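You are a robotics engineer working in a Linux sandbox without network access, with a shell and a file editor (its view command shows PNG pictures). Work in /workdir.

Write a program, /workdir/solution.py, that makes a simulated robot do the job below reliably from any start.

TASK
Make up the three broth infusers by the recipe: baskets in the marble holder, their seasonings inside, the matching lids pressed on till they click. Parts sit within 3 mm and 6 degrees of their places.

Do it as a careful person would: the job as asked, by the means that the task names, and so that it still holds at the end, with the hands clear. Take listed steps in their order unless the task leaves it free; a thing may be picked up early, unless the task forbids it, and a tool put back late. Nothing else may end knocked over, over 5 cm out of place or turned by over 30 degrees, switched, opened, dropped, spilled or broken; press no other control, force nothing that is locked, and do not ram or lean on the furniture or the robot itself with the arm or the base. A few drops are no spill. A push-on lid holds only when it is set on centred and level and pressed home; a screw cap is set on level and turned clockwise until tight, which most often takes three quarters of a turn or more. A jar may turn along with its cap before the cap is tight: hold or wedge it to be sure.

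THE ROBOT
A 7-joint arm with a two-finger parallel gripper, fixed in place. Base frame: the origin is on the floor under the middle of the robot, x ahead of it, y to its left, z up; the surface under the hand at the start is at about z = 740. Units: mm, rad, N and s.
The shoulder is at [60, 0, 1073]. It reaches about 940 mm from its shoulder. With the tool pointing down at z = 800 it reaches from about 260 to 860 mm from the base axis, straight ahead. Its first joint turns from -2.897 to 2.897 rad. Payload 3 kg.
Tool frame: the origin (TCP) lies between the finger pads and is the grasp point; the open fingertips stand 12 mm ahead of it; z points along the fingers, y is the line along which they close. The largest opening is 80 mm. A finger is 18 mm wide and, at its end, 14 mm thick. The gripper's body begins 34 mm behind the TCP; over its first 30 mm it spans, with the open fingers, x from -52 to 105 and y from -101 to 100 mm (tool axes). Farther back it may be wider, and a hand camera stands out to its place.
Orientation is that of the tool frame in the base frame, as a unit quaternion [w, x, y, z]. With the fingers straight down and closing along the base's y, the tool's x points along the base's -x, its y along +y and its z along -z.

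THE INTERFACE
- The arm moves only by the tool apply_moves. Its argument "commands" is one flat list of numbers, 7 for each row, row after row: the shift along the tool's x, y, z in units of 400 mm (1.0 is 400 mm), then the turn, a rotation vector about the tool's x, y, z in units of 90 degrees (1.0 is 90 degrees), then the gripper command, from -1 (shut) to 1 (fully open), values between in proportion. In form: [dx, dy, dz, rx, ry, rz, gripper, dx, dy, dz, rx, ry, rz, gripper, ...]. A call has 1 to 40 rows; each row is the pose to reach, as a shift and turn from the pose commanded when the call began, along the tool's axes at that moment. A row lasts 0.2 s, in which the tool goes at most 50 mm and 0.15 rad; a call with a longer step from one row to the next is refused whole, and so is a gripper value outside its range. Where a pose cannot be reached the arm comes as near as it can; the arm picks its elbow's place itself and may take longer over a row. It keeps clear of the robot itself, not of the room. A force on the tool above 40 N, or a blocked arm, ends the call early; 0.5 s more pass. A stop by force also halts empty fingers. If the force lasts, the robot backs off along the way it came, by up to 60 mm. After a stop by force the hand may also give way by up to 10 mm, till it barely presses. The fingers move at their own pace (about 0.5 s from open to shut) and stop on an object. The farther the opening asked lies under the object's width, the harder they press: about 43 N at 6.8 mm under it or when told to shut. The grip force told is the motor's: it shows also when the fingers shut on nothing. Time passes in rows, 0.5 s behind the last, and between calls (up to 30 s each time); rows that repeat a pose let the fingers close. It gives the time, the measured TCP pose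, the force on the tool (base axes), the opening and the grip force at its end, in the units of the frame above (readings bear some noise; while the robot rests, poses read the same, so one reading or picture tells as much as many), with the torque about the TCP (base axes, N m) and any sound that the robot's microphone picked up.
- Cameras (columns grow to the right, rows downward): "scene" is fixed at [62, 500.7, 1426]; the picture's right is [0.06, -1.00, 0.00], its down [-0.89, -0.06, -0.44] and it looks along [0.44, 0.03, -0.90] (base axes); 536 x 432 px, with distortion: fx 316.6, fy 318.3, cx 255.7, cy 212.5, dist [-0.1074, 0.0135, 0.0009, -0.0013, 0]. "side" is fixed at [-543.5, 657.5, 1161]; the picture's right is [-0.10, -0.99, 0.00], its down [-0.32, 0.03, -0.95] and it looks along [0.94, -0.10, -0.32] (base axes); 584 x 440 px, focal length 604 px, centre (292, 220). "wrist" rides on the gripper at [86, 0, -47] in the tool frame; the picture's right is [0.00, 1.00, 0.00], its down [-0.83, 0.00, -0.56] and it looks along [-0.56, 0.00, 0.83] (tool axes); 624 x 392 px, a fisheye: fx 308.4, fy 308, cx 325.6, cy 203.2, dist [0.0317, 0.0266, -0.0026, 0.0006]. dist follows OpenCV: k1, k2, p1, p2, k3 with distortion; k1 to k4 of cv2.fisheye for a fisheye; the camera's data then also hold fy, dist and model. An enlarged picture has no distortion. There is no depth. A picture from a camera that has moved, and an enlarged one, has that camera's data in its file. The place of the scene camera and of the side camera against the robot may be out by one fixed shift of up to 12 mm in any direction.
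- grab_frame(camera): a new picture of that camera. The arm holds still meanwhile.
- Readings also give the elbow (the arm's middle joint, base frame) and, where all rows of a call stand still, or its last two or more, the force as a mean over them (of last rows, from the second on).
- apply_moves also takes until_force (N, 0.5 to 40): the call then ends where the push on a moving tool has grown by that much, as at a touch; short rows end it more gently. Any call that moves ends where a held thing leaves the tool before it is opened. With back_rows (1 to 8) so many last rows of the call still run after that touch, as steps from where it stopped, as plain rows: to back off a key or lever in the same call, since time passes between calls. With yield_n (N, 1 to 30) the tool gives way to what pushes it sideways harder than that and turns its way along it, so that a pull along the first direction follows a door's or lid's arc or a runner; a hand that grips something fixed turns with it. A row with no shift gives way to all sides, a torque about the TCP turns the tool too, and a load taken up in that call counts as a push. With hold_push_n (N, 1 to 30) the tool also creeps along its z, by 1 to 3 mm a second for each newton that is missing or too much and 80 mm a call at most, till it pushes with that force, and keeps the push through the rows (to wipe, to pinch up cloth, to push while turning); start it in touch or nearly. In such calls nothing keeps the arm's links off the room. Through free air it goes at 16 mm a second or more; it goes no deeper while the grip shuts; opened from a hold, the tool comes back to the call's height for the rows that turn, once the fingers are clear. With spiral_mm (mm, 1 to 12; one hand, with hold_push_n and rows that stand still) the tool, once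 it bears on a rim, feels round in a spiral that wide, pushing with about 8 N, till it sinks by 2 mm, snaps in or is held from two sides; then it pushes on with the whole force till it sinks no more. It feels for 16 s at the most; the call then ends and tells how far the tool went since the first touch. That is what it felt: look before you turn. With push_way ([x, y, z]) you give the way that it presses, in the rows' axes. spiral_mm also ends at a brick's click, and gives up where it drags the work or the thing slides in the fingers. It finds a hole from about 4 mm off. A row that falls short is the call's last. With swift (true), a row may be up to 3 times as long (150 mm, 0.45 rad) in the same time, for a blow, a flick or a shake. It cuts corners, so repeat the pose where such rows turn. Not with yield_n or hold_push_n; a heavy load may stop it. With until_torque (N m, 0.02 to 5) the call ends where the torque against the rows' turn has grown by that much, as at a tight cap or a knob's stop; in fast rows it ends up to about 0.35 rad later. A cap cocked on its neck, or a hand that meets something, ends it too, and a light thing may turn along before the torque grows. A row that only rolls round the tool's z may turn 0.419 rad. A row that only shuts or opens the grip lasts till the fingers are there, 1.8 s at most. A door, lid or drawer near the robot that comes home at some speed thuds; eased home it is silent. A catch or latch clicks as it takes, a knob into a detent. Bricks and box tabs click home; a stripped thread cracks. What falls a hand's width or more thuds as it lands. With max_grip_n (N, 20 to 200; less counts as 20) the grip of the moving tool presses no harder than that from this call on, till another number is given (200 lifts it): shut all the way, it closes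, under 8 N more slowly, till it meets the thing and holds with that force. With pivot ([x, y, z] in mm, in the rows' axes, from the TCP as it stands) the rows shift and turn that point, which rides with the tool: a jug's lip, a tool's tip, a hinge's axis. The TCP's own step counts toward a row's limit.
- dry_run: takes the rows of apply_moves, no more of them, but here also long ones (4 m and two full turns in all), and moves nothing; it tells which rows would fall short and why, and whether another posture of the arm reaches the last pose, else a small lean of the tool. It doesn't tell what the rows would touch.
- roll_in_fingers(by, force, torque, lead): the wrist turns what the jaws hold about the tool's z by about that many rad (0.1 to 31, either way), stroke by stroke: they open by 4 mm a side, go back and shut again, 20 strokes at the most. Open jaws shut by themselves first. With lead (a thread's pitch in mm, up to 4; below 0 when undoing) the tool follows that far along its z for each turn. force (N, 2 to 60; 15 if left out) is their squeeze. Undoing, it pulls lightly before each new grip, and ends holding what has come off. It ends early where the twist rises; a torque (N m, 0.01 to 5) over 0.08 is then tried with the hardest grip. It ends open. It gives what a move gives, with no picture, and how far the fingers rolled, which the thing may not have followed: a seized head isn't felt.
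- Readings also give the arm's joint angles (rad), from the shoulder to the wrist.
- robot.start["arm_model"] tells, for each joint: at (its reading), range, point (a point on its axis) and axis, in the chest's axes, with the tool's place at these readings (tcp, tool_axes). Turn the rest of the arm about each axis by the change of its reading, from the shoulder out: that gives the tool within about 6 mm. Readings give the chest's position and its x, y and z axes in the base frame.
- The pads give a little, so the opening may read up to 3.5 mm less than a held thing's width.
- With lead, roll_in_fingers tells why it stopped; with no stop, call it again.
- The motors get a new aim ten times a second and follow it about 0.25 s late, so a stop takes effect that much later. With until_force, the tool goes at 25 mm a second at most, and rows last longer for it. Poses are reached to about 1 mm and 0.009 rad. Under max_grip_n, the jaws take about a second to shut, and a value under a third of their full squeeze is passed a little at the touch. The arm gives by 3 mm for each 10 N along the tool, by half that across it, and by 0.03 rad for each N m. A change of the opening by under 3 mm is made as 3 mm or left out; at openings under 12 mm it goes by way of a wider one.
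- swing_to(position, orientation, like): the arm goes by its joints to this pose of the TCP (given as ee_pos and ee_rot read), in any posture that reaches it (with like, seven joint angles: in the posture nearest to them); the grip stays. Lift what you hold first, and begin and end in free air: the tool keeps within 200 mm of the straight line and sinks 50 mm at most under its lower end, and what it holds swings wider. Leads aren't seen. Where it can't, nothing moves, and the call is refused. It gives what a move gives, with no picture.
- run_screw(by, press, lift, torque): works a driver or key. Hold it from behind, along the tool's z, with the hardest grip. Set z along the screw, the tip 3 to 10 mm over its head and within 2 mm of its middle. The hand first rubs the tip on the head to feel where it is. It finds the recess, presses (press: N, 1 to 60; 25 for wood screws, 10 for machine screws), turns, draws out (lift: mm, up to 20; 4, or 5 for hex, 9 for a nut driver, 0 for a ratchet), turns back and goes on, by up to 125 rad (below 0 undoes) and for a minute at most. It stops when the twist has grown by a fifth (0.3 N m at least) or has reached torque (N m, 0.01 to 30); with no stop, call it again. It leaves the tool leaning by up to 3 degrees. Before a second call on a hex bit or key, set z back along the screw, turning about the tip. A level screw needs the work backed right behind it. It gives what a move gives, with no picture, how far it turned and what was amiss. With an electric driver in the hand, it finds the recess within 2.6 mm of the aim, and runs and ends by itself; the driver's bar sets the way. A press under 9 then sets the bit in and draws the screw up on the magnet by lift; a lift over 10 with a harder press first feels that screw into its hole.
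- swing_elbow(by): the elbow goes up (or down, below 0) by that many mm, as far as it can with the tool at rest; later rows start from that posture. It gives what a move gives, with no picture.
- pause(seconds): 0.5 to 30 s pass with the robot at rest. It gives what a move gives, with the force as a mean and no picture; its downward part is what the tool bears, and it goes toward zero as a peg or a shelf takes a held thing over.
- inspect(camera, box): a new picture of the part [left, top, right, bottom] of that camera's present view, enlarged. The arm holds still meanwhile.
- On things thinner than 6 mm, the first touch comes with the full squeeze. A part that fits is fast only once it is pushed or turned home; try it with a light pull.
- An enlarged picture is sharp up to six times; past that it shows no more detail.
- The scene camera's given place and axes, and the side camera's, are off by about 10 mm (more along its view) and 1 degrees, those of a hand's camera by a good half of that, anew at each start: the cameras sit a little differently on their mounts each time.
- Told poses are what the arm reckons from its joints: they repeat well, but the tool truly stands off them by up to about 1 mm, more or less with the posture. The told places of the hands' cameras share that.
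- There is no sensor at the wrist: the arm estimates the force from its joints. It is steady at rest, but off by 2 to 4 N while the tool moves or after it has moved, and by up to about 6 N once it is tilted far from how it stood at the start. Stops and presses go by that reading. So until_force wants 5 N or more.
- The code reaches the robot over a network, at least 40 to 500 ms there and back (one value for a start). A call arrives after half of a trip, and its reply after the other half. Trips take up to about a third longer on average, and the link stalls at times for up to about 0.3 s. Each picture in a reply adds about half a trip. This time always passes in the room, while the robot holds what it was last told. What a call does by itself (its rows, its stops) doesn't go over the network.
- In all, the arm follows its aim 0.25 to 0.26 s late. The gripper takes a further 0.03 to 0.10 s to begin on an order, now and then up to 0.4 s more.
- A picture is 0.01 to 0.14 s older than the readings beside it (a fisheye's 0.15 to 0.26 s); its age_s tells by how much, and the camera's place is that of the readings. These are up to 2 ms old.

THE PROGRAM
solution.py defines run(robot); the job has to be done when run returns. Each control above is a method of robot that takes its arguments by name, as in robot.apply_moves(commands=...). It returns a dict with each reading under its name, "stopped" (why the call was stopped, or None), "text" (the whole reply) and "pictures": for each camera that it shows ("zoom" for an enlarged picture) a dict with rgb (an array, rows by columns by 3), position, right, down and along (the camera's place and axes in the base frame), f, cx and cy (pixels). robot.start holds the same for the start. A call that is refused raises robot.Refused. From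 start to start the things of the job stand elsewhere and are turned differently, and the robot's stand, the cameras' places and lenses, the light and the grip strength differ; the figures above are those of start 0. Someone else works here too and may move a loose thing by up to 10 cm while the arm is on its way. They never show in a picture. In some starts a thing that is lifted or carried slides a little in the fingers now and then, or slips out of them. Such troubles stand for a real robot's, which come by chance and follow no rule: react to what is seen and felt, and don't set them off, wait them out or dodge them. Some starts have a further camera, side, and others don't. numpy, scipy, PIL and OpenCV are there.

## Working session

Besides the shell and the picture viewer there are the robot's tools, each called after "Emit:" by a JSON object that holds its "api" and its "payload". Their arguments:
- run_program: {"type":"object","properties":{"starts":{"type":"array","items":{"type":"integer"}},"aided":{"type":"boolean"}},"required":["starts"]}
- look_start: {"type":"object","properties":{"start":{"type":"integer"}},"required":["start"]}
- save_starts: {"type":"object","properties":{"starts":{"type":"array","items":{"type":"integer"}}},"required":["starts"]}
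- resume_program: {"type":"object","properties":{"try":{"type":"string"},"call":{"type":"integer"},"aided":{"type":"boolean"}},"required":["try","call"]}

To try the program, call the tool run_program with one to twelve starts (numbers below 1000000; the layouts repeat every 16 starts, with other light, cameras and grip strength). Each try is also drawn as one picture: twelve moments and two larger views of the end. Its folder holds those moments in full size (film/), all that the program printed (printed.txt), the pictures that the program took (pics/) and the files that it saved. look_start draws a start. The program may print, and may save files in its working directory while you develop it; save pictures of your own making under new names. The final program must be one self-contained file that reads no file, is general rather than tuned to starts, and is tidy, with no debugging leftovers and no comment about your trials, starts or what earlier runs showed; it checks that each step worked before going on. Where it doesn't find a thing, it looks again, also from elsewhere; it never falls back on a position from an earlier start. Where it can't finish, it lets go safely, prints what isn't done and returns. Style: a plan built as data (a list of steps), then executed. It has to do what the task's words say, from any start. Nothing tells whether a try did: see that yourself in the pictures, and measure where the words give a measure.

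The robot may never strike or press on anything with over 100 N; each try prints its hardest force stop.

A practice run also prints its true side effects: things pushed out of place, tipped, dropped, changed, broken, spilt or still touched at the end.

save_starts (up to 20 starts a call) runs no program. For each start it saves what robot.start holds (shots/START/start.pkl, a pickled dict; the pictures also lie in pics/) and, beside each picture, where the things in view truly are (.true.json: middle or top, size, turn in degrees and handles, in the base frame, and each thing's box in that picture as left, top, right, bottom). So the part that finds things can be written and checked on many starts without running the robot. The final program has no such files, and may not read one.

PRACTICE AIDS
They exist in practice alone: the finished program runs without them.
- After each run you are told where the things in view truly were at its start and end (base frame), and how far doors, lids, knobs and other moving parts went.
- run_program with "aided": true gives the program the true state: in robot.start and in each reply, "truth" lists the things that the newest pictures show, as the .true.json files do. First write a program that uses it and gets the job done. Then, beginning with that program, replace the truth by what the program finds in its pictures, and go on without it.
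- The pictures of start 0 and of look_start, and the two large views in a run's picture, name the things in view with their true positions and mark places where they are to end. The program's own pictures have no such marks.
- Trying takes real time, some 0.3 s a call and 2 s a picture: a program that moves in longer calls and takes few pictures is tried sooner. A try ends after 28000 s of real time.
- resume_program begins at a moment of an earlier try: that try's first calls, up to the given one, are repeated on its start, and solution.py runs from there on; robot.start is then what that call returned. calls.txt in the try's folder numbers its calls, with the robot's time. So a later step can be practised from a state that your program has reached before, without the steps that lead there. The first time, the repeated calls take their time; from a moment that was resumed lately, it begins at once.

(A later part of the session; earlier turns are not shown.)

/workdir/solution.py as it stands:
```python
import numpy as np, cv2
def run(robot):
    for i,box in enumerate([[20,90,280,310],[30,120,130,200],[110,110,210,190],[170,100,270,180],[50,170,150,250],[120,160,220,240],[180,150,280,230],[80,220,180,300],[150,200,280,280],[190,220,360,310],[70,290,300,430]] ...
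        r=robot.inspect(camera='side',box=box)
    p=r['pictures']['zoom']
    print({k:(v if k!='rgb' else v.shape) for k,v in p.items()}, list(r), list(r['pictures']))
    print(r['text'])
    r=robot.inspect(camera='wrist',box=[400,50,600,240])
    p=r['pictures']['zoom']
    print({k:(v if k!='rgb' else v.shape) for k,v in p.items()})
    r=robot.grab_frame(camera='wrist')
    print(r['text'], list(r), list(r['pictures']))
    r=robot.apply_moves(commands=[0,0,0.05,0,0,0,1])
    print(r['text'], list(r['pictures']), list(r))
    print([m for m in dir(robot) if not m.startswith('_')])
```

Emit:
{"api": "run_program", "payload": {"starts": [0]}}

```text
start 0: the program ran to its end; ended at 2 s after 14 calls; force stops 0; side effects: none; picture: runs/003_start0/film.png
truly, at the start (base frame, mm): yellow infuser basket middle [595.0, 444.0, 767.0], turned -42.0 degrees; bouillon cube middle [227.0, 835.0, 759.0], turned -78.0 degrees; ginger chunk middle [205.0, 753.0, 760.0], turned -65.0 degrees; lime chunk middle [184.0, 671.0, 761.0], turned -52.0 degrees; spring onion chunk middle [72.0, 744.0, 760.0], turned -39.0 degrees; red infuser basket middle [674.0, 530.0, 767.0], turned -40.0 degrees; bouillon cube middle [257.0, 784.0, 759.0], turned -76.0 degrees; small peeled clove middle [123.0, 774.0, 760.0], turned -63.0 degrees; lemongrass chunk middle [132.0, 641.0, 759.0], turned -50.0 degrees; red cherry pepper middle [236.0, 701.0, 760.0], turned -37.0 degrees; green infuser basket middle [412.0, 410.0, 767.0], turned -74.0 degrees; bouillon cube middle [288.0, 732.0, 759.0], turned -74.0 degrees; carrot chunk middle [154.0, 723.0, 759.0], turned -61.0 degrees; mushroom cap middle [102.0, 692.0, 760.0], turned -48.0 degrees; small shallot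 middle [175.0, 805.0, 760.0], turned -85.0 degrees; yellow infuser lid middle [761.0, 466.0, 755.0], turned -21.0 degrees
truly, at the end (base frame, mm): yellow infuser basket middle [595.0, 444.0, 767.0], turned -42.0 degrees; bouillon cube middle [227.0, 835.0, 759.0], turned -78.0 degrees; ginger chunk middle [205.0, 753.0, 760.0], turned -65.0 degrees; lime chunk middle [184.0, 671.0, 761.0], turned -52.0 degrees; spring onion chunk middle [72.0, 744.0, 760.0], turned -39.0 degrees; red infuser basket middle [674.0, 530.0, 767.0], turned -40.0 degrees; bouillon cube middle [257.0, 784.0, 759.0], turned -76.0 degrees; small peeled clove middle [123.0, 774.0, 760.0], turned -63.0 degrees; lemongrass chunk middle [132.0, 641.0, 759.0], turned -50.0 degrees; red cherry pepper middle [236.0, 701.0, 760.0], turned -37.0 degrees; green infuser basket middle [412.0, 410.0, 767.0], turned -74.0 degrees; bouillon cube middle [288.0, 732.0, 759.0], turned -74.0 degrees; carrot chunk middle [154.0, 723.0, 759.0], turned -61.0 degrees; mushroom cap middle [102.0, 692.0, 760.0], turned -48.0 degrees; small shallot middle [175.0, 805.0, 760.0], turned -85.0 degrees; yellow infuser lid middle [761.0, 466.0, 755.0], turned -21.0 degrees
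{'position': array([-543.5,  657.5, 1161. ]), 'right': array([-0.1025, -0.9947,  0.    ]), 'down': array([-0.3178,  0.0328, -0.9476]), 'along': array([ 0.9426, -0.0972, -0.3194]), 'f': 1534.8, 'cx': 563.7, 'cy': -118.6, 'age_s': 0.05, 'rgb': (440, 584, 3)} ['stopped', 'text', '2.54 times; it has an f, cx and cy of its own', 'pictures'] ['zoom']
2.54 times; it has an f, cx and cy of its own
{'position': array([ 270.2,  328.9, 1114.6]), 'right': array([ 7.e-04,  1.e+00, -5.e-04]), 'down': array([ 8.277e-01, -4.000e-04,  5.612e-01]), 'along': array([ 5.612e-01, -8.000e-04, -8.277e-01]), 'f': 608.6, 'cx': -150.3, 'cy': 480.6, 'age_s': 0.204, 'rgb': (624, 624, 3)}
taken ['stopped', 'text', 'taken', 'pictures'] ['wrist']
time: 1.8
ee_pos: [356.4, 329.0, 1046.7]
ee_rot: [-0.001, 0.0, 1.0, 0.0]
wrist_force: [1.0, -1.3, 1.3]
torque: [0.14, 0.0, 0.01]
opening: 80.1
grasp_force: 0.1
joint angles: [0.834, -0.284, 0.003, 2.447, 0.002, 0.981, 0.836]
elbow: [53.1, -6.9, 1399.2]
joints allow a turn about the tool's z of: [1.222, -5.236]
chest position: [0.0, -0.0, 1072.9]
chest axes: [[1.0, 0.0, 0.0], [0.0, 1.0, 0.0], [0.0, 0.0, 1.0]] [] ['stopped', 'text', 'time', 'ee_pos', 'ee_rot', 'wrist_force', 'torque', 'opening', 'grasp_force', 'joint angles', 'elbow', "joints allow a turn about the tool's z of", 'chest position', 'chest axes', 'pictures']
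['Refused', 'start']
```

```bash
cd /workdir; ls runs/003_start0 runs/003_start0/pics | tr '\n' ' '; cat runs/003_start0/calls.txt | tail -5; python3 - <<'E'
import cv2,glob,numpy as np
fs=sorted(glob.glob('runs/003_start0/pics/*zoom*.png'))
ims=[cv2.imread(f) for f in fs]
print([i.shape for i in ims])
def pad(i):
    o=np.zeros((500,600,3),np.uint8); s=min(500/i.shape[0],600/i.shape[1],1); i=cv2.resize(i,None,fx=s,fy=s); o[:i.shape[0],:i.shape[1]]=i; return o
I=[pad(i) for i in ims]
cv2.imwrite('v/a.png',np.vstack([np.hstack(I[1:4]),np.hstack(I[4:7]),np.hstack(I[7:10])]))
E
```

```text
runs/003_start0: calls.txt film film.png pics printed.txt solution.py  runs/003_start0/pics: 000_scene.json 000_scene.png 000_side.json 000_side.png 000_wrist.json 000_wrist.png 001_zoom.json 001_zoom.png 002_zoom.json 002_zoom.png 003_zoom.json 003_zoom.png 004_zoom.json 004_zoom.png 005_zoom.json 005_zoom.png 006_zoom.json 006_zoom.png 007_zoom.json 007_zoom.png 008_zoom.json 008_zoom.png 009_zoom.json 009_zoom.png 010_zoom.json 010_zoom.png 011_zoom.json 011_zoom.png 012_zoom.json 012_zoom.png 013_wrist.json 013_wrist.png 10 0.8 s inspect
11 0.9 s inspect
12 0.9 s inspect
13 1.0 s grab_frame
14 1.8 s apply_moves
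[(440, 584, 3), (440, 584, 3), (440, 584, 3), (440, 584, 3), (440, 584, 3), (440, 584, 3), (440, 584, 3), (440, 584, 3), (440, 584, 3), (440, 584, 3), (440, 584, 3), (624, 624, 3)]
```

View /workdir/v/a.png

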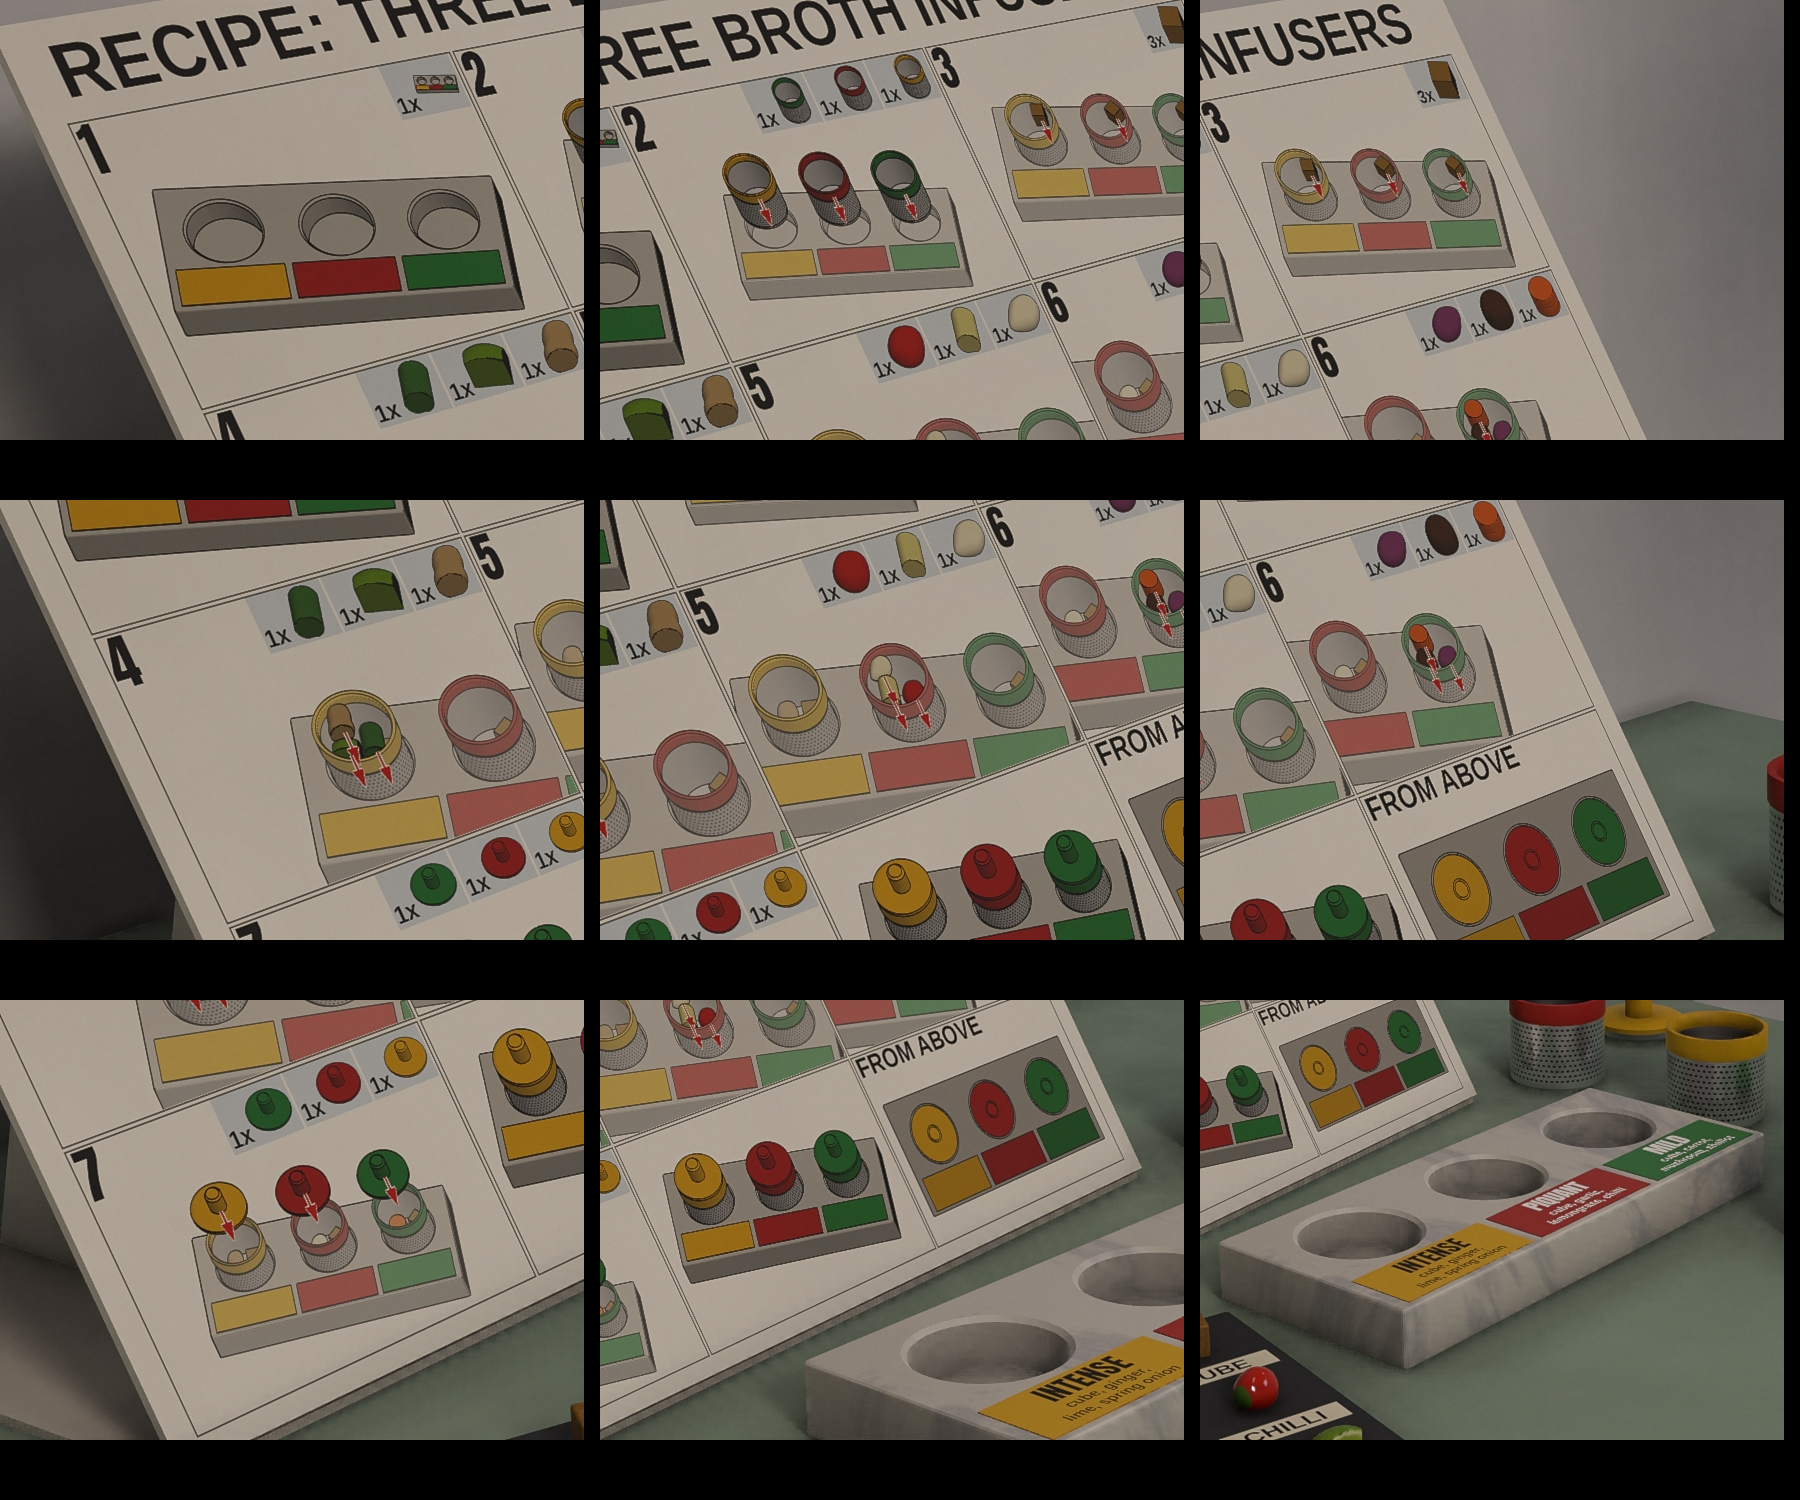

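```bash
cd /workdir; cat > lib0.py <<'E'
import numpy as np, cv2, pickle
from scipy.spatial.transform import Rotation as Rot
def quat2R(q): return Rot.from_quat([q[1],q[2],q[3],q[0]]).as_matrix()
def down(yaw, pitch=0.0):
    return Rot.from_euler('z',yaw).as_matrix()@np.diag([-1.,1,-1])@Rot.from_euler('y',pitch).as_matrix()
class Arm:
    def __init__(s,robot):
        s.r=robot; s.last=robot.start; s.p=np.array(robot.start['ee_pos'],float); s.R=quat2R(robot.start['ee_rot']); s.g=1.0; s.log=[]
    def go(s,p,R=None,g=None,step=40,hold=0,**kw):
        p=np.array(p,float); R=s.R if R is None else R; g=s.g if g is None else g
        d=s.R.T@(p-s.p); w=Rot.from_matrix(s.R.T@R).as_rotvec()
        n=int(max(1,np.ceil(np.linalg.norm(d)/step),np.ceil(np.linalg.norm(w)/0.13)))
        rows=[[*(d*k/n/400),*(w*k/n/(np.pi/2)),g] for k in list(range(1,n+1))+[n]*hold]
        r=s.r.apply_moves(commands=[float(x) for row in rows for x in row],**kw)
        s.last=r; s.g=g
        if r['stopped']: print('STOP',r['stopped']); s.p=np.array(r['ee_pos']); s.R=quat2R(r['ee_rot'])
        else: s.p=p; s.R=R
        return r
    def shot(s,tag,box=None,cam='wrist'):
        r=s.r.grab_frame(camera=cam) if box is None else s.r.inspect(camera=cam,box=box)
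        p=list(r['pictures'].values())[0]
        s.log.append(dict(tag=tag,pic=p,ee_pos=s.last['ee_pos'],ee_rot=s.last['ee_rot'],cmd=(s.p.copy(),s.R.copy())))
        return p
    def save(s): pickle.dump(s.log,open('log.pkl','wb'))
E
cat lib0.py > solution.py; cat >> solution.py <<'E'
def run(robot):
    a=Arm(robot)
    def look(tag,xy,z,yaw,h,pitch=0.0,box=None):
        R=down(yaw,pitch); along=R@np.array([-.56,0,.83]); cam=np.array([*xy,z])-along*h
        p=cam-R@np.array([86,0,-47.])
        r=a.go(p,R,hold=1); print(tag,p.round(),r['ee_pos'],r['joint angles'],r['wrist_force'])
        a.shot(tag); a.shot(tag+'z',box or [205,83,445,323])
    look('over',(450,520),740,0.9,450,0.59)
    look('holder',(410,600),765,0.9,300,0.59)
    look('holder2',(410,600),765,0.9,260,0.0)
    look('board',(180,730),752,0.9,300,0.59)
    look('board2',(180,730),752,0.9,200,0.0)
    look('basket',(412,410),770,0.9,180,0.0,[245,123,405,283])
    look('basket2',(412,410),770,0.9,200,0.59,[245,123,405,283])
    look('lids',(580,350),750,0.6,300,0.59)
    look('lid',(470,260),750,0.6,160,0.0)
    a.go(a.p+[0,0,150])
    a.save()
E
```

```text
(no output)
```

Emit:
{"api": "run_program", "payload": {"starts": [0]}}

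```text
start 0: the program ran to its end; ended at 22 s after 28 calls; force stops 0; side effects: none; picture: runs/004_start0/film.png
truly, at the start (base frame, mm): yellow infuser basket middle [595.0, 444.0, 767.0], turned -42.0 degrees; bouillon cube middle [227.0, 835.0, 759.0], turned -78.0 degrees; ginger chunk middle [205.0, 753.0, 760.0], turned -65.0 degrees; lime chunk middle [184.0, 671.0, 761.0], turned -52.0 degrees; spring onion chunk middle [72.0, 744.0, 760.0], turned -39.0 degrees; red infuser basket middle [674.0, 530.0, 767.0], turned -40.0 degrees; bouillon cube middle [257.0, 784.0, 759.0], turned -76.0 degrees; small peeled clove middle [123.0, 774.0, 760.0], turned -63.0 degrees; lemongrass chunk middle [132.0, 641.0, 759.0], turned -50.0 degrees; red cherry pepper middle [236.0, 701.0, 760.0], turned -37.0 degrees; green infuser basket middle [412.0, 410.0, 767.0], turned -74.0 degrees; bouillon cube middle [288.0, 732.0, 759.0], turned -74.0 degrees; carrot chunk middle [154.0, 723.0, 759.0], turned -61.0 degrees; mushroom cap middle [102.0, 692.0, 760.0], turned -48.0 degrees; small shallot middle [175.0, 805.0, 760.0], turned -85.0 degrees; yellow infuser lid middle [761.0, 466.0, 755.0], turned -21.0 degrees
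truly, at the end (base frame, mm): yellow infuser basket middle [595.0, 444.0, 767.0], turned -42.0 degrees; bouillon cube middle [227.0, 835.0, 759.0], turned -78.0 degrees; ginger chunk middle [205.0, 753.0, 760.0], turned -65.0 degrees; lime chunk middle [184.0, 671.0, 761.0], turned -52.0 degrees; spring onion chunk middle [72.0, 744.0, 760.0], turned -39.0 degrees; red infuser basket middle [674.0, 530.0, 767.0], turned -40.0 degrees; bouillon cube middle [257.0, 784.0, 759.0], turned -76.0 degrees; small peeled clove middle [123.0, 774.0, 760.0], turned -63.0 degrees; lemongrass chunk middle [132.0, 641.0, 759.0], turned -50.0 degrees; red cherry pepper middle [236.0, 701.0, 760.0], turned -37.0 degrees; green infuser basket middle [412.0, 410.0, 767.0], turned -74.0 degrees; bouillon cube middle [288.0, 732.0, 759.0], turned -74.0 degrees; carrot chunk middle [154.0, 723.0, 759.0], turned -61.0 degrees; mushroom cap middle [102.0, 692.0, 760.0], turned -48.0 degrees; small shallot middle [175.0, 805.0, 760.0], turned -85.0 degrees; yellow infuser lid middle [761.0, 466.0, 755.0], turned -21.0 degrees
over [ 477.  554. 1104.] [457.4, 517.9, 1097.6] [0.88, 0.904, 0.061, 0.576, 0.003, 2.159, 0.185] [0.1, -1.8, 1.1]
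holder [438. 635. 978.] [452.9, 533.0, 1073.3] [0.899, 1.012, 0.065, 0.442, 0.007, 2.185, 0.206] [0.4, -2.4, 1.4]
holder2 [373. 553. 934.] [382.0, 463.8, 1019.6] [0.894, 0.066, 0.084, 2.147, -0.084, 0.85, 0.276] [0.6, -1.2, 2.6]
board [208. 765. 965.] [261.3, 666.0, 1043.7] [1.162, 1.058, 0.216, 0.454, -0.002, 2.026, 0.555] [2.3, -2.3, 1.5]
board2 [164. 710. 871.] [225.2, 625.7, 939.1] [1.182, 0.4, 0.161, 1.915, -0.274, 0.731, 0.768] [0.9, -0.8, -0.3]
basket [403. 398. 872.] [417.6, 284.3, 939.4] [0.745, -0.108, -0.073, 2.637, -0.07, 0.447, -0.024] [1.8, 0.8, -1.5]
basket2 [440. 445. 883.] [458.0, 323.6, 959.6] [0.803, 0.274, -0.106, 1.96, -0.031, 1.333, -0.042] [-0.5, -2.9, 0.7]
lids [617. 375. 963.] [611.4, 222.0, 1054.3] [0.565, 0.449, -0.223, 1.456, 0.061, 1.672, -0.133] [0.8, -2.6, 0.8]
lid [467. 258. 836.] [467.4, 139.2, 897.0] [0.571, -0.059, -0.243, 2.737, 0.077, 0.297, -0.208] [0.3, -1.7, -0.1]
```

```bash
cd /workdir; ls runs/004_start0 | tr '\n' ' '; cat > mz.py <<'E'
import sys,cv2,numpy as np
def mont(ims,out,cols=3,w=600,h=None):
    h=h or w
    def pad(i):
        o=np.zeros((h,w,3),np.uint8); s=min(h/i.shape[0],w/i.shape[1]); i=cv2.resize(i,None,fx=s,fy=s,interpolation=cv2.INTER_AREA if s<1 else cv2.INTER_CUBIC)[:h,:w]; o[:i.shape[0],:i.shape[1]]=i; return o
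    I=[pad(i) for i in ims]
    while len(I)%cols: I.append(np.zeros((h,w,3),np.uint8))
    cv2.imwrite(out,np.vstack([np.hstack(I[k:k+cols]) for k in range(0,len(I),cols)]))
if __name__=='__main__':
    cols,w,h=map(int,sys.argv[1:4])
    mont([cv2.imread(f) for f in sys.argv[4:]],'v/a.png',cols,w,h)
E
python3 mz.py 3 520 520 runs/004_start0/pics/*zoom.png
```

```text
calls.txt film film.png log.pkl pics printed.txt solution.py 
```

View /workdir/v/a.png

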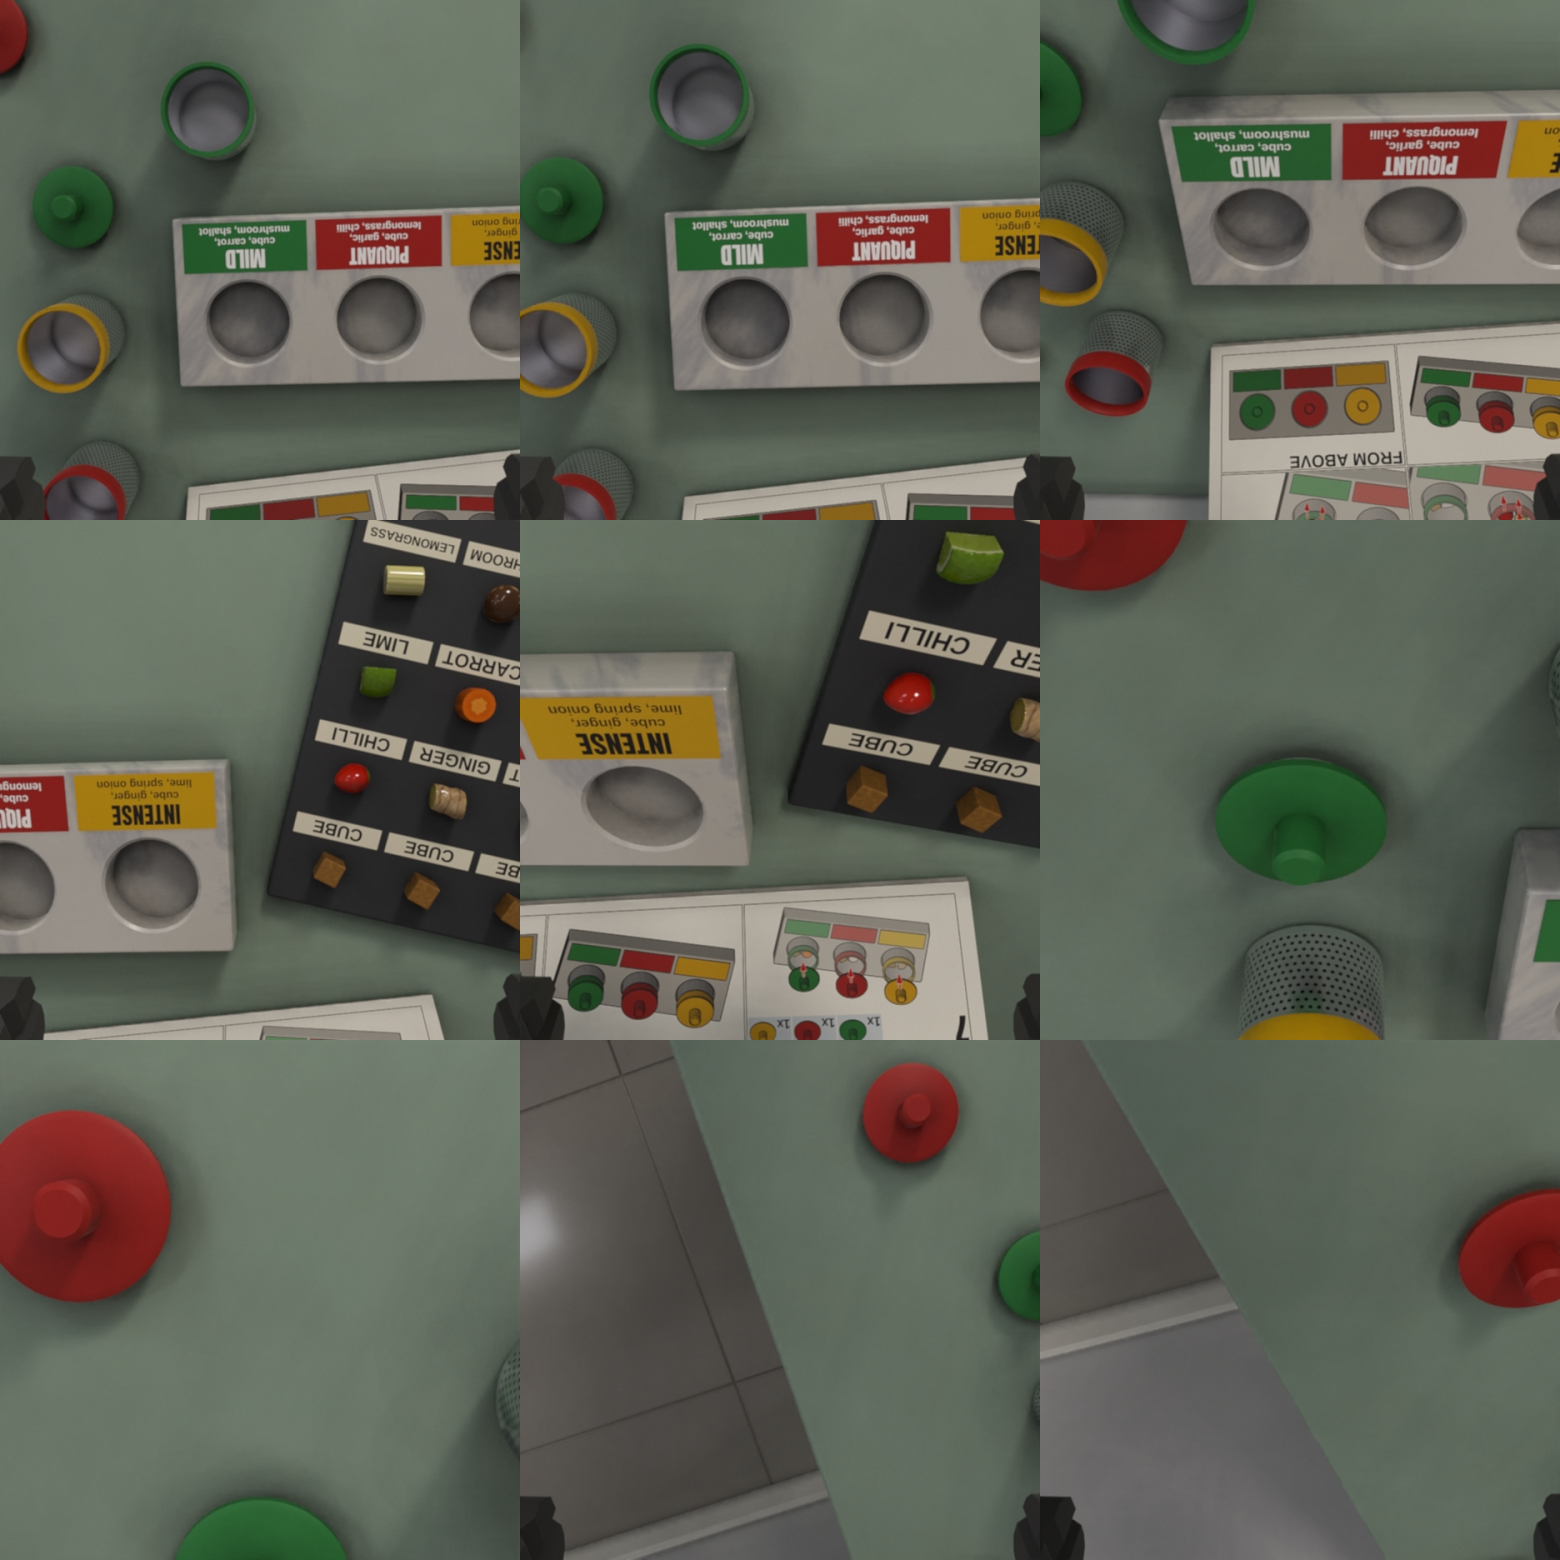

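View /workdir/runs/004_start0/film.png

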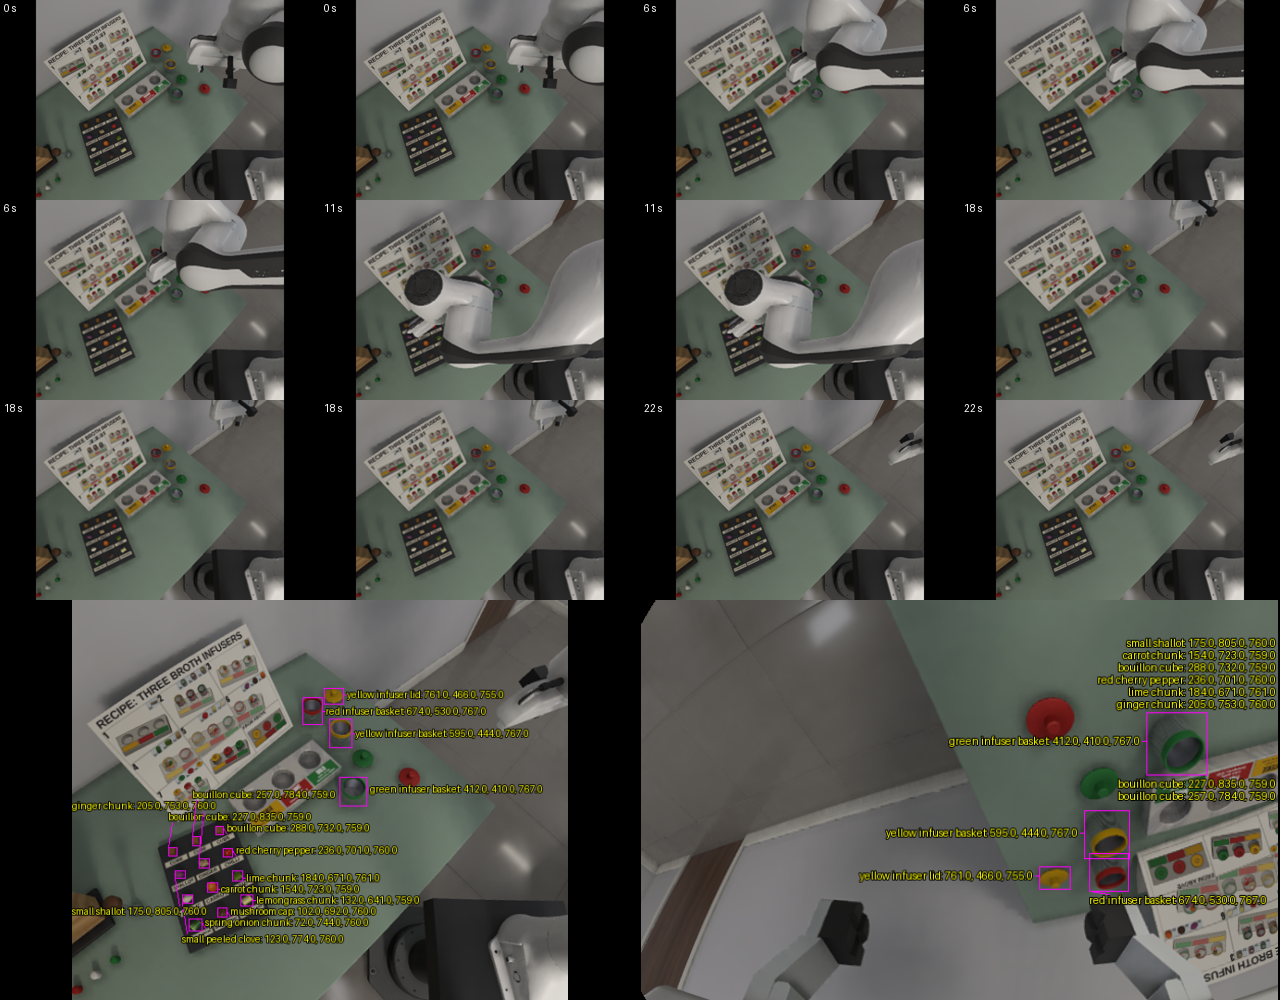

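```bash
cd /workdir; cat > lib0.py <<'E'
import numpy as np, cv2, pickle
from scipy.spatial.transform import Rotation as Rot
SH=np.array([60,0,1073.])
def quat2R(q): return Rot.from_quat([q[1],q[2],q[3],q[0]]).as_matrix()
def ori(yaw, lean=(0,0)):
    # lean: horizontal vector, the way the fingers point, length = angle
    return Rot.from_rotvec([lean[1],-lean[0],0]).as_matrix()@Rot.from_euler('z',yaw).as_matrix()@np.diag([-1.,1,-1])
def unori(R,near):
    z=R[:,2]; a=np.arccos(np.clip(-z[2],-1,1)); h=np.hypot(z[0],z[1]); lean=z[:2]/h*a if h>1e-9 else np.zeros(2)
    Q=Rot.from_rotvec([lean[1],-lean[0],0]).as_matrix().T@R
    yaw=np.arctan2(-Q[1,0],-Q[0,0]); return near+(yaw-near+np.pi)%(2*np.pi)-np.pi,lean
def stretch(p,R):
    v=p-207*R[:,2]-SH; al=v@R[:,2]; return np.hypot(al,np.sqrt(v@v-al*al)-88)
def azim(p): return np.arctan2(p[1],p[0]-60)
def unit(a): return np.array([np.cos(a),np.sin(a)])
class Arm:
    def __init__(s,robot):
        s.r=robot; s.last=robot.start; s.yaw=0; s.sync(); s.g=1.0; s.log=[]
    def sync(s):
        s.p=np.array(s.last['ee_pos'],float); s.yaw,s.lean=unori(quat2R(s.last['ee_rot']),s.yaw)
    def go(s,p,yaw=None,lean=None,g=None,step=40,hold=0,**kw):
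        p=np.array(p,float); yaw=s.yaw if yaw is None else yaw; lean=s.lean if lean is None else np.array(lean,float); g=s.g if g is None else g
        n=int(max(1,np.ceil(np.linalg.norm(p-s.p)/step),np.ceil((abs(yaw-s.yaw)+np.linalg.norm(lean-s.lean))/0.14)))
        way=[(s.p+(p-s.p)*k/n,s.yaw+(yaw-s.yaw)*k/n,s.lean+(lean-s.lean)*k/n) for k in list(range(1,n+1))+[n]*hold]
        ch=20 if abs(yaw-s.yaw)>2.5 else 40
        for i in range(0,len(way),ch):
            R0=ori(s.yaw,s.lean); rows=[]
            for q,y,l in way[i:i+ch]:
                rows+=[*(R0.T@(q-s.p)/400),*(Rot.from_matrix(R0.T@ori(y,l)).as_rotvec()/(np.pi/2)),g]
            r=s.r.apply_moves(commands=[float(x) for x in rows],**kw)
            s.last=r; s.g=g; s.p,s.yaw,s.lean=q,y,l
            extra=[t for t in r['text'].split('\n') if t.split(':')[0] not in ('time','ee_pos','ee_rot','wrist_force','torque','opening','grasp_force','joint angles','elbow','chest position','chest axes',"joints allow a turn about the tool's z of") and not t.startswith('truth')]
            if extra: print('  >>',extra)
            if r['stopped'] or np.linalg.norm(np.array(r['ee_pos'])-q)>10:
                print('STOP',r['stopped'],q.round(1),r['ee_pos']); s.sync(); break
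        return r
    def shot(s,tag,box=None,cam='wrist'):
        r=s.r.grab_frame(camera=cam) if box is None else s.r.inspect(camera=cam,box=box)
        p=list(r['pictures'].values())[0]
        s.log.append(dict(tag=tag,pic=p,ee_pos=s.last['ee_pos'],ee_rot=s.last['ee_rot'],q=s.last['joint angles'],cmd=(s.p.copy(),ori(s.yaw,s.lean)),opening=s.last['opening'],truth=r.get('truth')))
        return p
    def save(s): pickle.dump(s.log,open('log.pkl','wb'))
    def look(s,tag,pt,rel,tilt,h,box=[185,63,465,343],fish=False):
        pt=np.array(pt,float); az=azim(pt); yaw=az+rel; lean=unit(az)*tilt
        R=ori(yaw,lean); along=R@np.array([-.5612,0,.8277]); p=pt-along*h-R@np.array([86,0,-47.5])
        if stretch(p,R)>712: print(tag,'too far',stretch(p,R)); return
        r=s.go(p,yaw,lean,hold=1)
        print(tag,p.round(),(np.array(r['ee_pos'])-p).round(1),(Rot.from_matrix(quat2R(r['ee_rot'])@R.T).as_rotvec()*1000).round(),r['joint angles'],r['wrist_force'])
        if fish: s.shot(tag+'_f')
        s.shot(tag,box)
E
cat lib0.py > solution.py; cat >> solution.py <<'E'
def run(robot):
    a=Arm(robot)
    H=(425,590,765); pi=np.pi
    a.look('h0',H,0,0,300,fish=True)
    a.look('h1',H,-1.2,0,300)
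    a.look('h2',H,0,-0.3,260)
    a.look('card0',(480,790,880),0,0.15,260)
    for i,b in enumerate([[330,150,450,270],[265,140,385,260],[200,140,320,260]]): a.shot('cardz%d'%i,b)
    a.look('card1',(480,790,880),0,0.0,450,[125,3,525,392],fish=True)
    a.look('b0',(180,730,752),0,0,330)
    a.look('h3',H,1.2,0,300)
    a.look('h4',H,2.2,0.3,300)
    a.look('h5',H,pi,0.59,300)
    a.look('b1',(180,730,752),pi,0.59,330,fish=True)
    a.look('h6',H,pi,0.59,200)
    a.look('h7',H,pi+0.4,0.4,300)
    a.look('k0',(412,410,795),pi,0.59,180,[255,133,395,273])
    a.look('l0',(567,345,750),pi,0.59,200,[255,133,395,273],fish=True)
    a.look('l1',(567,345,750),pi/2,0.0,220,[255,133,395,273])
    a.look('k1',(412,410,795),pi/2,0.0,200,[255,133,395,273])
    a.look('k2',(412,410,770),0,0.5,230,[255,133,395,273])
    a.look('l2',(490,215,750),0,0.6,260,[275,153,375,253])
    # the hand, seen by the side camera
    a.go([200,420,950],0.0,(0,0))
    s=robot.start['pictures']['side']
    for yaw in (0.0,pi/2-0.2,pi-0.2):
        a.go([200,420,950],yaw-0.1,(0,0),hold=1,g=1 if yaw<2 else -0.5)
        d=np.array([200,420,1030])-s['position']; u=s['cx']+s['f']*(d@s['right'])/(d@s['along']); v=s['cy']+s['f']*(d@s['down'])/(d@s['along'])
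        a.shot('hand',[int(max(0,u-120)),int(max(0,v-90)),int(min(584,u+120)),int(max(0,v-90)+180)],'side')
    a.shot('fing',None); a.shot('fingz',[225,230,425,392])
    a.save()
E
```

```text
(no output)
```

Emit:
{"api": "run_program", "payload": {"starts": [0], "aided": true}}

```text
start 0: the program ran to its end; ended at 55 s after 49 calls; force stops 0; side effects: none; picture: runs/005_start0/film.png
truly, at the start (base frame, mm): yellow infuser basket middle [595.0, 444.0, 767.0], turned -42.0 degrees; bouillon cube middle [227.0, 835.0, 759.0], turned -78.0 degrees; ginger chunk middle [205.0, 753.0, 760.0], turned -65.0 degrees; lime chunk middle [184.0, 671.0, 761.0], turned -52.0 degrees; spring onion chunk middle [72.0, 744.0, 760.0], turned -39.0 degrees; red infuser basket middle [674.0, 530.0, 767.0], turned -40.0 degrees; bouillon cube middle [257.0, 784.0, 759.0], turned -76.0 degrees; small peeled clove middle [123.0, 774.0, 760.0], turned -63.0 degrees; lemongrass chunk middle [132.0, 641.0, 759.0], turned -50.0 degrees; red cherry pepper middle [236.0, 701.0, 760.0], turned -37.0 degrees; green infuser basket middle [412.0, 410.0, 767.0], turned -74.0 degrees; bouillon cube middle [288.0, 732.0, 759.0], turned -74.0 degrees; carrot chunk middle [154.0, 723.0, 759.0], turned -61.0 degrees; mushroom cap middle [102.0, 692.0, 760.0], turned -48.0 degrees; small shallot middle [175.0, 805.0, 760.0], turned -85.0 degrees; yellow infuser lid middle [761.0, 466.0, 755.0], turned -21.0 degrees
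truly, at the end (base frame, mm): yellow infuser basket middle [595.0, 444.0, 767.0], turned -42.0 degrees; bouillon cube middle [227.0, 835.0, 759.0], turned -78.0 degrees; ginger chunk middle [205.0, 753.0, 760.0], turned -65.0 degrees; lime chunk middle [184.0, 671.0, 761.0], turned -52.0 degrees; spring onion chunk middle [72.0, 744.0, 760.0], turned -39.0 degrees; red infuser basket middle [674.0, 530.0, 767.0], turned -40.0 degrees; bouillon cube middle [257.0, 784.0, 759.0], turned -76.0 degrees; small peeled clove middle [123.0, 774.0, 760.0], turned -63.0 degrees; lemongrass chunk middle [132.0, 641.0, 759.0], turned -50.0 degrees; red cherry pepper middle [236.0, 701.0, 760.0], turned -37.0 degrees; green infuser basket middle [412.0, 410.0, 767.0], turned -74.0 degrees; bouillon cube middle [288.0, 732.0, 759.0], turned -74.0 degrees; carrot chunk middle [154.0, 723.0, 759.0], turned -61.0 degrees; mushroom cap middle [102.0, 692.0, 760.0], turned -48.0 degrees; small shallot middle [175.0, 805.0, 760.0], turned -85.0 degrees; yellow infuser lid middle [761.0, 466.0, 755.0], turned -21.0 degrees
h0 [382. 520. 966.] [-0.4  0.4 -0.7] [1. 3. 3.] [0.918, 0.305, 0.106, 1.948, -0.04, 0.89, 0.024] [0.6, -0.7, 0.4]
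h1 [344. 605. 966.] [ 0.2 -0.1 -0.5] [ 4.  2. -3.] [1.178, 0.464, -0.054, 1.7, 0.031, 0.974, 1.299] [1.2, -2.2, 1.4]
h2 [421. 583. 943.] [-0.4 -0.1 -0. ] [1. 2. 2.] [0.934, 0.766, 0.124, 1.218, -0.08, 1.463, 0.038] [1.2, -2.0, 2.2]
card0 [ 440.  716. 1037.] [-0.4  0.1  0. ] [-2.  4. -1.] [1.016, 0.925, 0.145, 0.782, -0.12, 1.293, 0.038] [1.4, -1.0, -1.4]
card1 too far 724.3691175576326
b0 [164. 632. 978.] [-0.9 -0.1  0.4] [-2. -1.  0.] [1.131, 0.386, 0.311, 1.812, -0.143, 0.969, 0.093] [0.8, -0.1, 1.2]
h3 [475. 524. 966.] [-0.2 -0.2  0.2] [-4. -3.  2.] [0.674, 0.48, 0.265, 1.695, -0.15, 0.988, -1.225] [0.4, -1.7, -0.7]
h4 [475. 544. 971.] [0.  0.5 0.4] [-0.  3.  0.] [0.517, 0.424, 0.424, 1.894, -0.241, 0.571, -2.152] [1.6, 0.4, -1.7]
h5 [402. 553. 978.] [-0.5  0.   0.6] [ 2. -2.  1.] [0.501, 0.311, 0.456, 2.18, -0.649, 0.113, -2.637] [2.7, 1.1, -4.1]
b1 [173. 687. 995.] [-0.1  0.1  0.4] [2. 0. 0.] [0.806, 0.429, 0.583, 1.991, -0.71, 0.243, -2.625] [2.3, 0.6, -2.0]
h6 [402. 553. 878.] [ 0.2 -0.5 -0.1] [-4. -0.  1.] [0.892, 0.511, -0.012, 2.101, -0.974, -0.096, -2.285] [1.8, -0.4, -0.6]
h7 [393. 600. 979.] [-0.3 -0.3 -0.1] [-3.  4. -4.] [0.403, 0.466, 0.695, 1.934, -0.604, 0.504, -3.086] [1.2, 0.1, -2.3]
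k0 [383. 377. 888.] [ 0.2 -0.1  0.3] [ 1. -2.  6.] [0.305, 0.241, 0.412, 2.327, -2.44, -0.014, -0.888] [1.2, 0.8, 0.1]
l0 [531. 320. 863.] [-0.  -0.2  0.3] [-4.  0.  2.] [0.333, 0.436, 0.12, 2.093, -2.246, -0.056, -1.056] [0.4, 0.5, -2.8]
l1 [588. 314. 885.] [-0.2  0.3  0.2] [ 3.  5. -3.] [0.105, 0.489, 0.454, 1.963, -0.297, 0.757, -1.436] [1.0, -0.9, 1.3]
k1 [432. 393. 913.] [-0.8 -0.3  0.5] [ 2. -1. -1.] [0.178, 0.257, 0.635, 2.246, -0.236, 0.7, -1.452] [0.3, -1.5, -0.8]
k2 [343. 329. 875.] [ 0.2 -0.4  0.7] [ 3.  1. -1.] [1.182, 0.103, -0.363, 2.876, -0.162, -0.337, 0.138] [-0.5, -1.5, -2.3]
  >> ['out of reach, approached as far as the arm can: row 3 (row 3: joint 4 at its end (1 is at the shoulder); short by 24.0 mm and 0.052 rad)']
STOP None [361.1 150.5 854.6] [352.1, 245.9, 865.4]
l2 [361. 151. 855.] [-9.  95.4 10.8] [-41.  48. 211.] [1.152, 0.098, -0.438, 3.033, -0.012, -0.518, 0.065] [2.8, 2.9, -1.5]
```

```bash
cd /workdir; cat > vl.py <<'E'
import sys,pickle,cv2,numpy as np
from mz import mont
L=pickle.load(open(sys.argv[1],'rb')); cols,w,h=map(int,sys.argv[2:5]); tags=sys.argv[5:]
ims=[]
for e in L:
    if not tags or e['tag'] in tags:
        im=e['pic']['rgb'][...,::-1].copy(); cv2.putText(im,e['tag'],(5,25),0,0.8,(0,255,255),2); ims.append(im)
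mont(ims,'v/a.png',cols,w,h)
E
python3 vl.py runs/005_start0/log.pkl 3 560 520 cardz0 cardz1 cardz2 hand b0 b1 fingz
```

```text
(no output)
```

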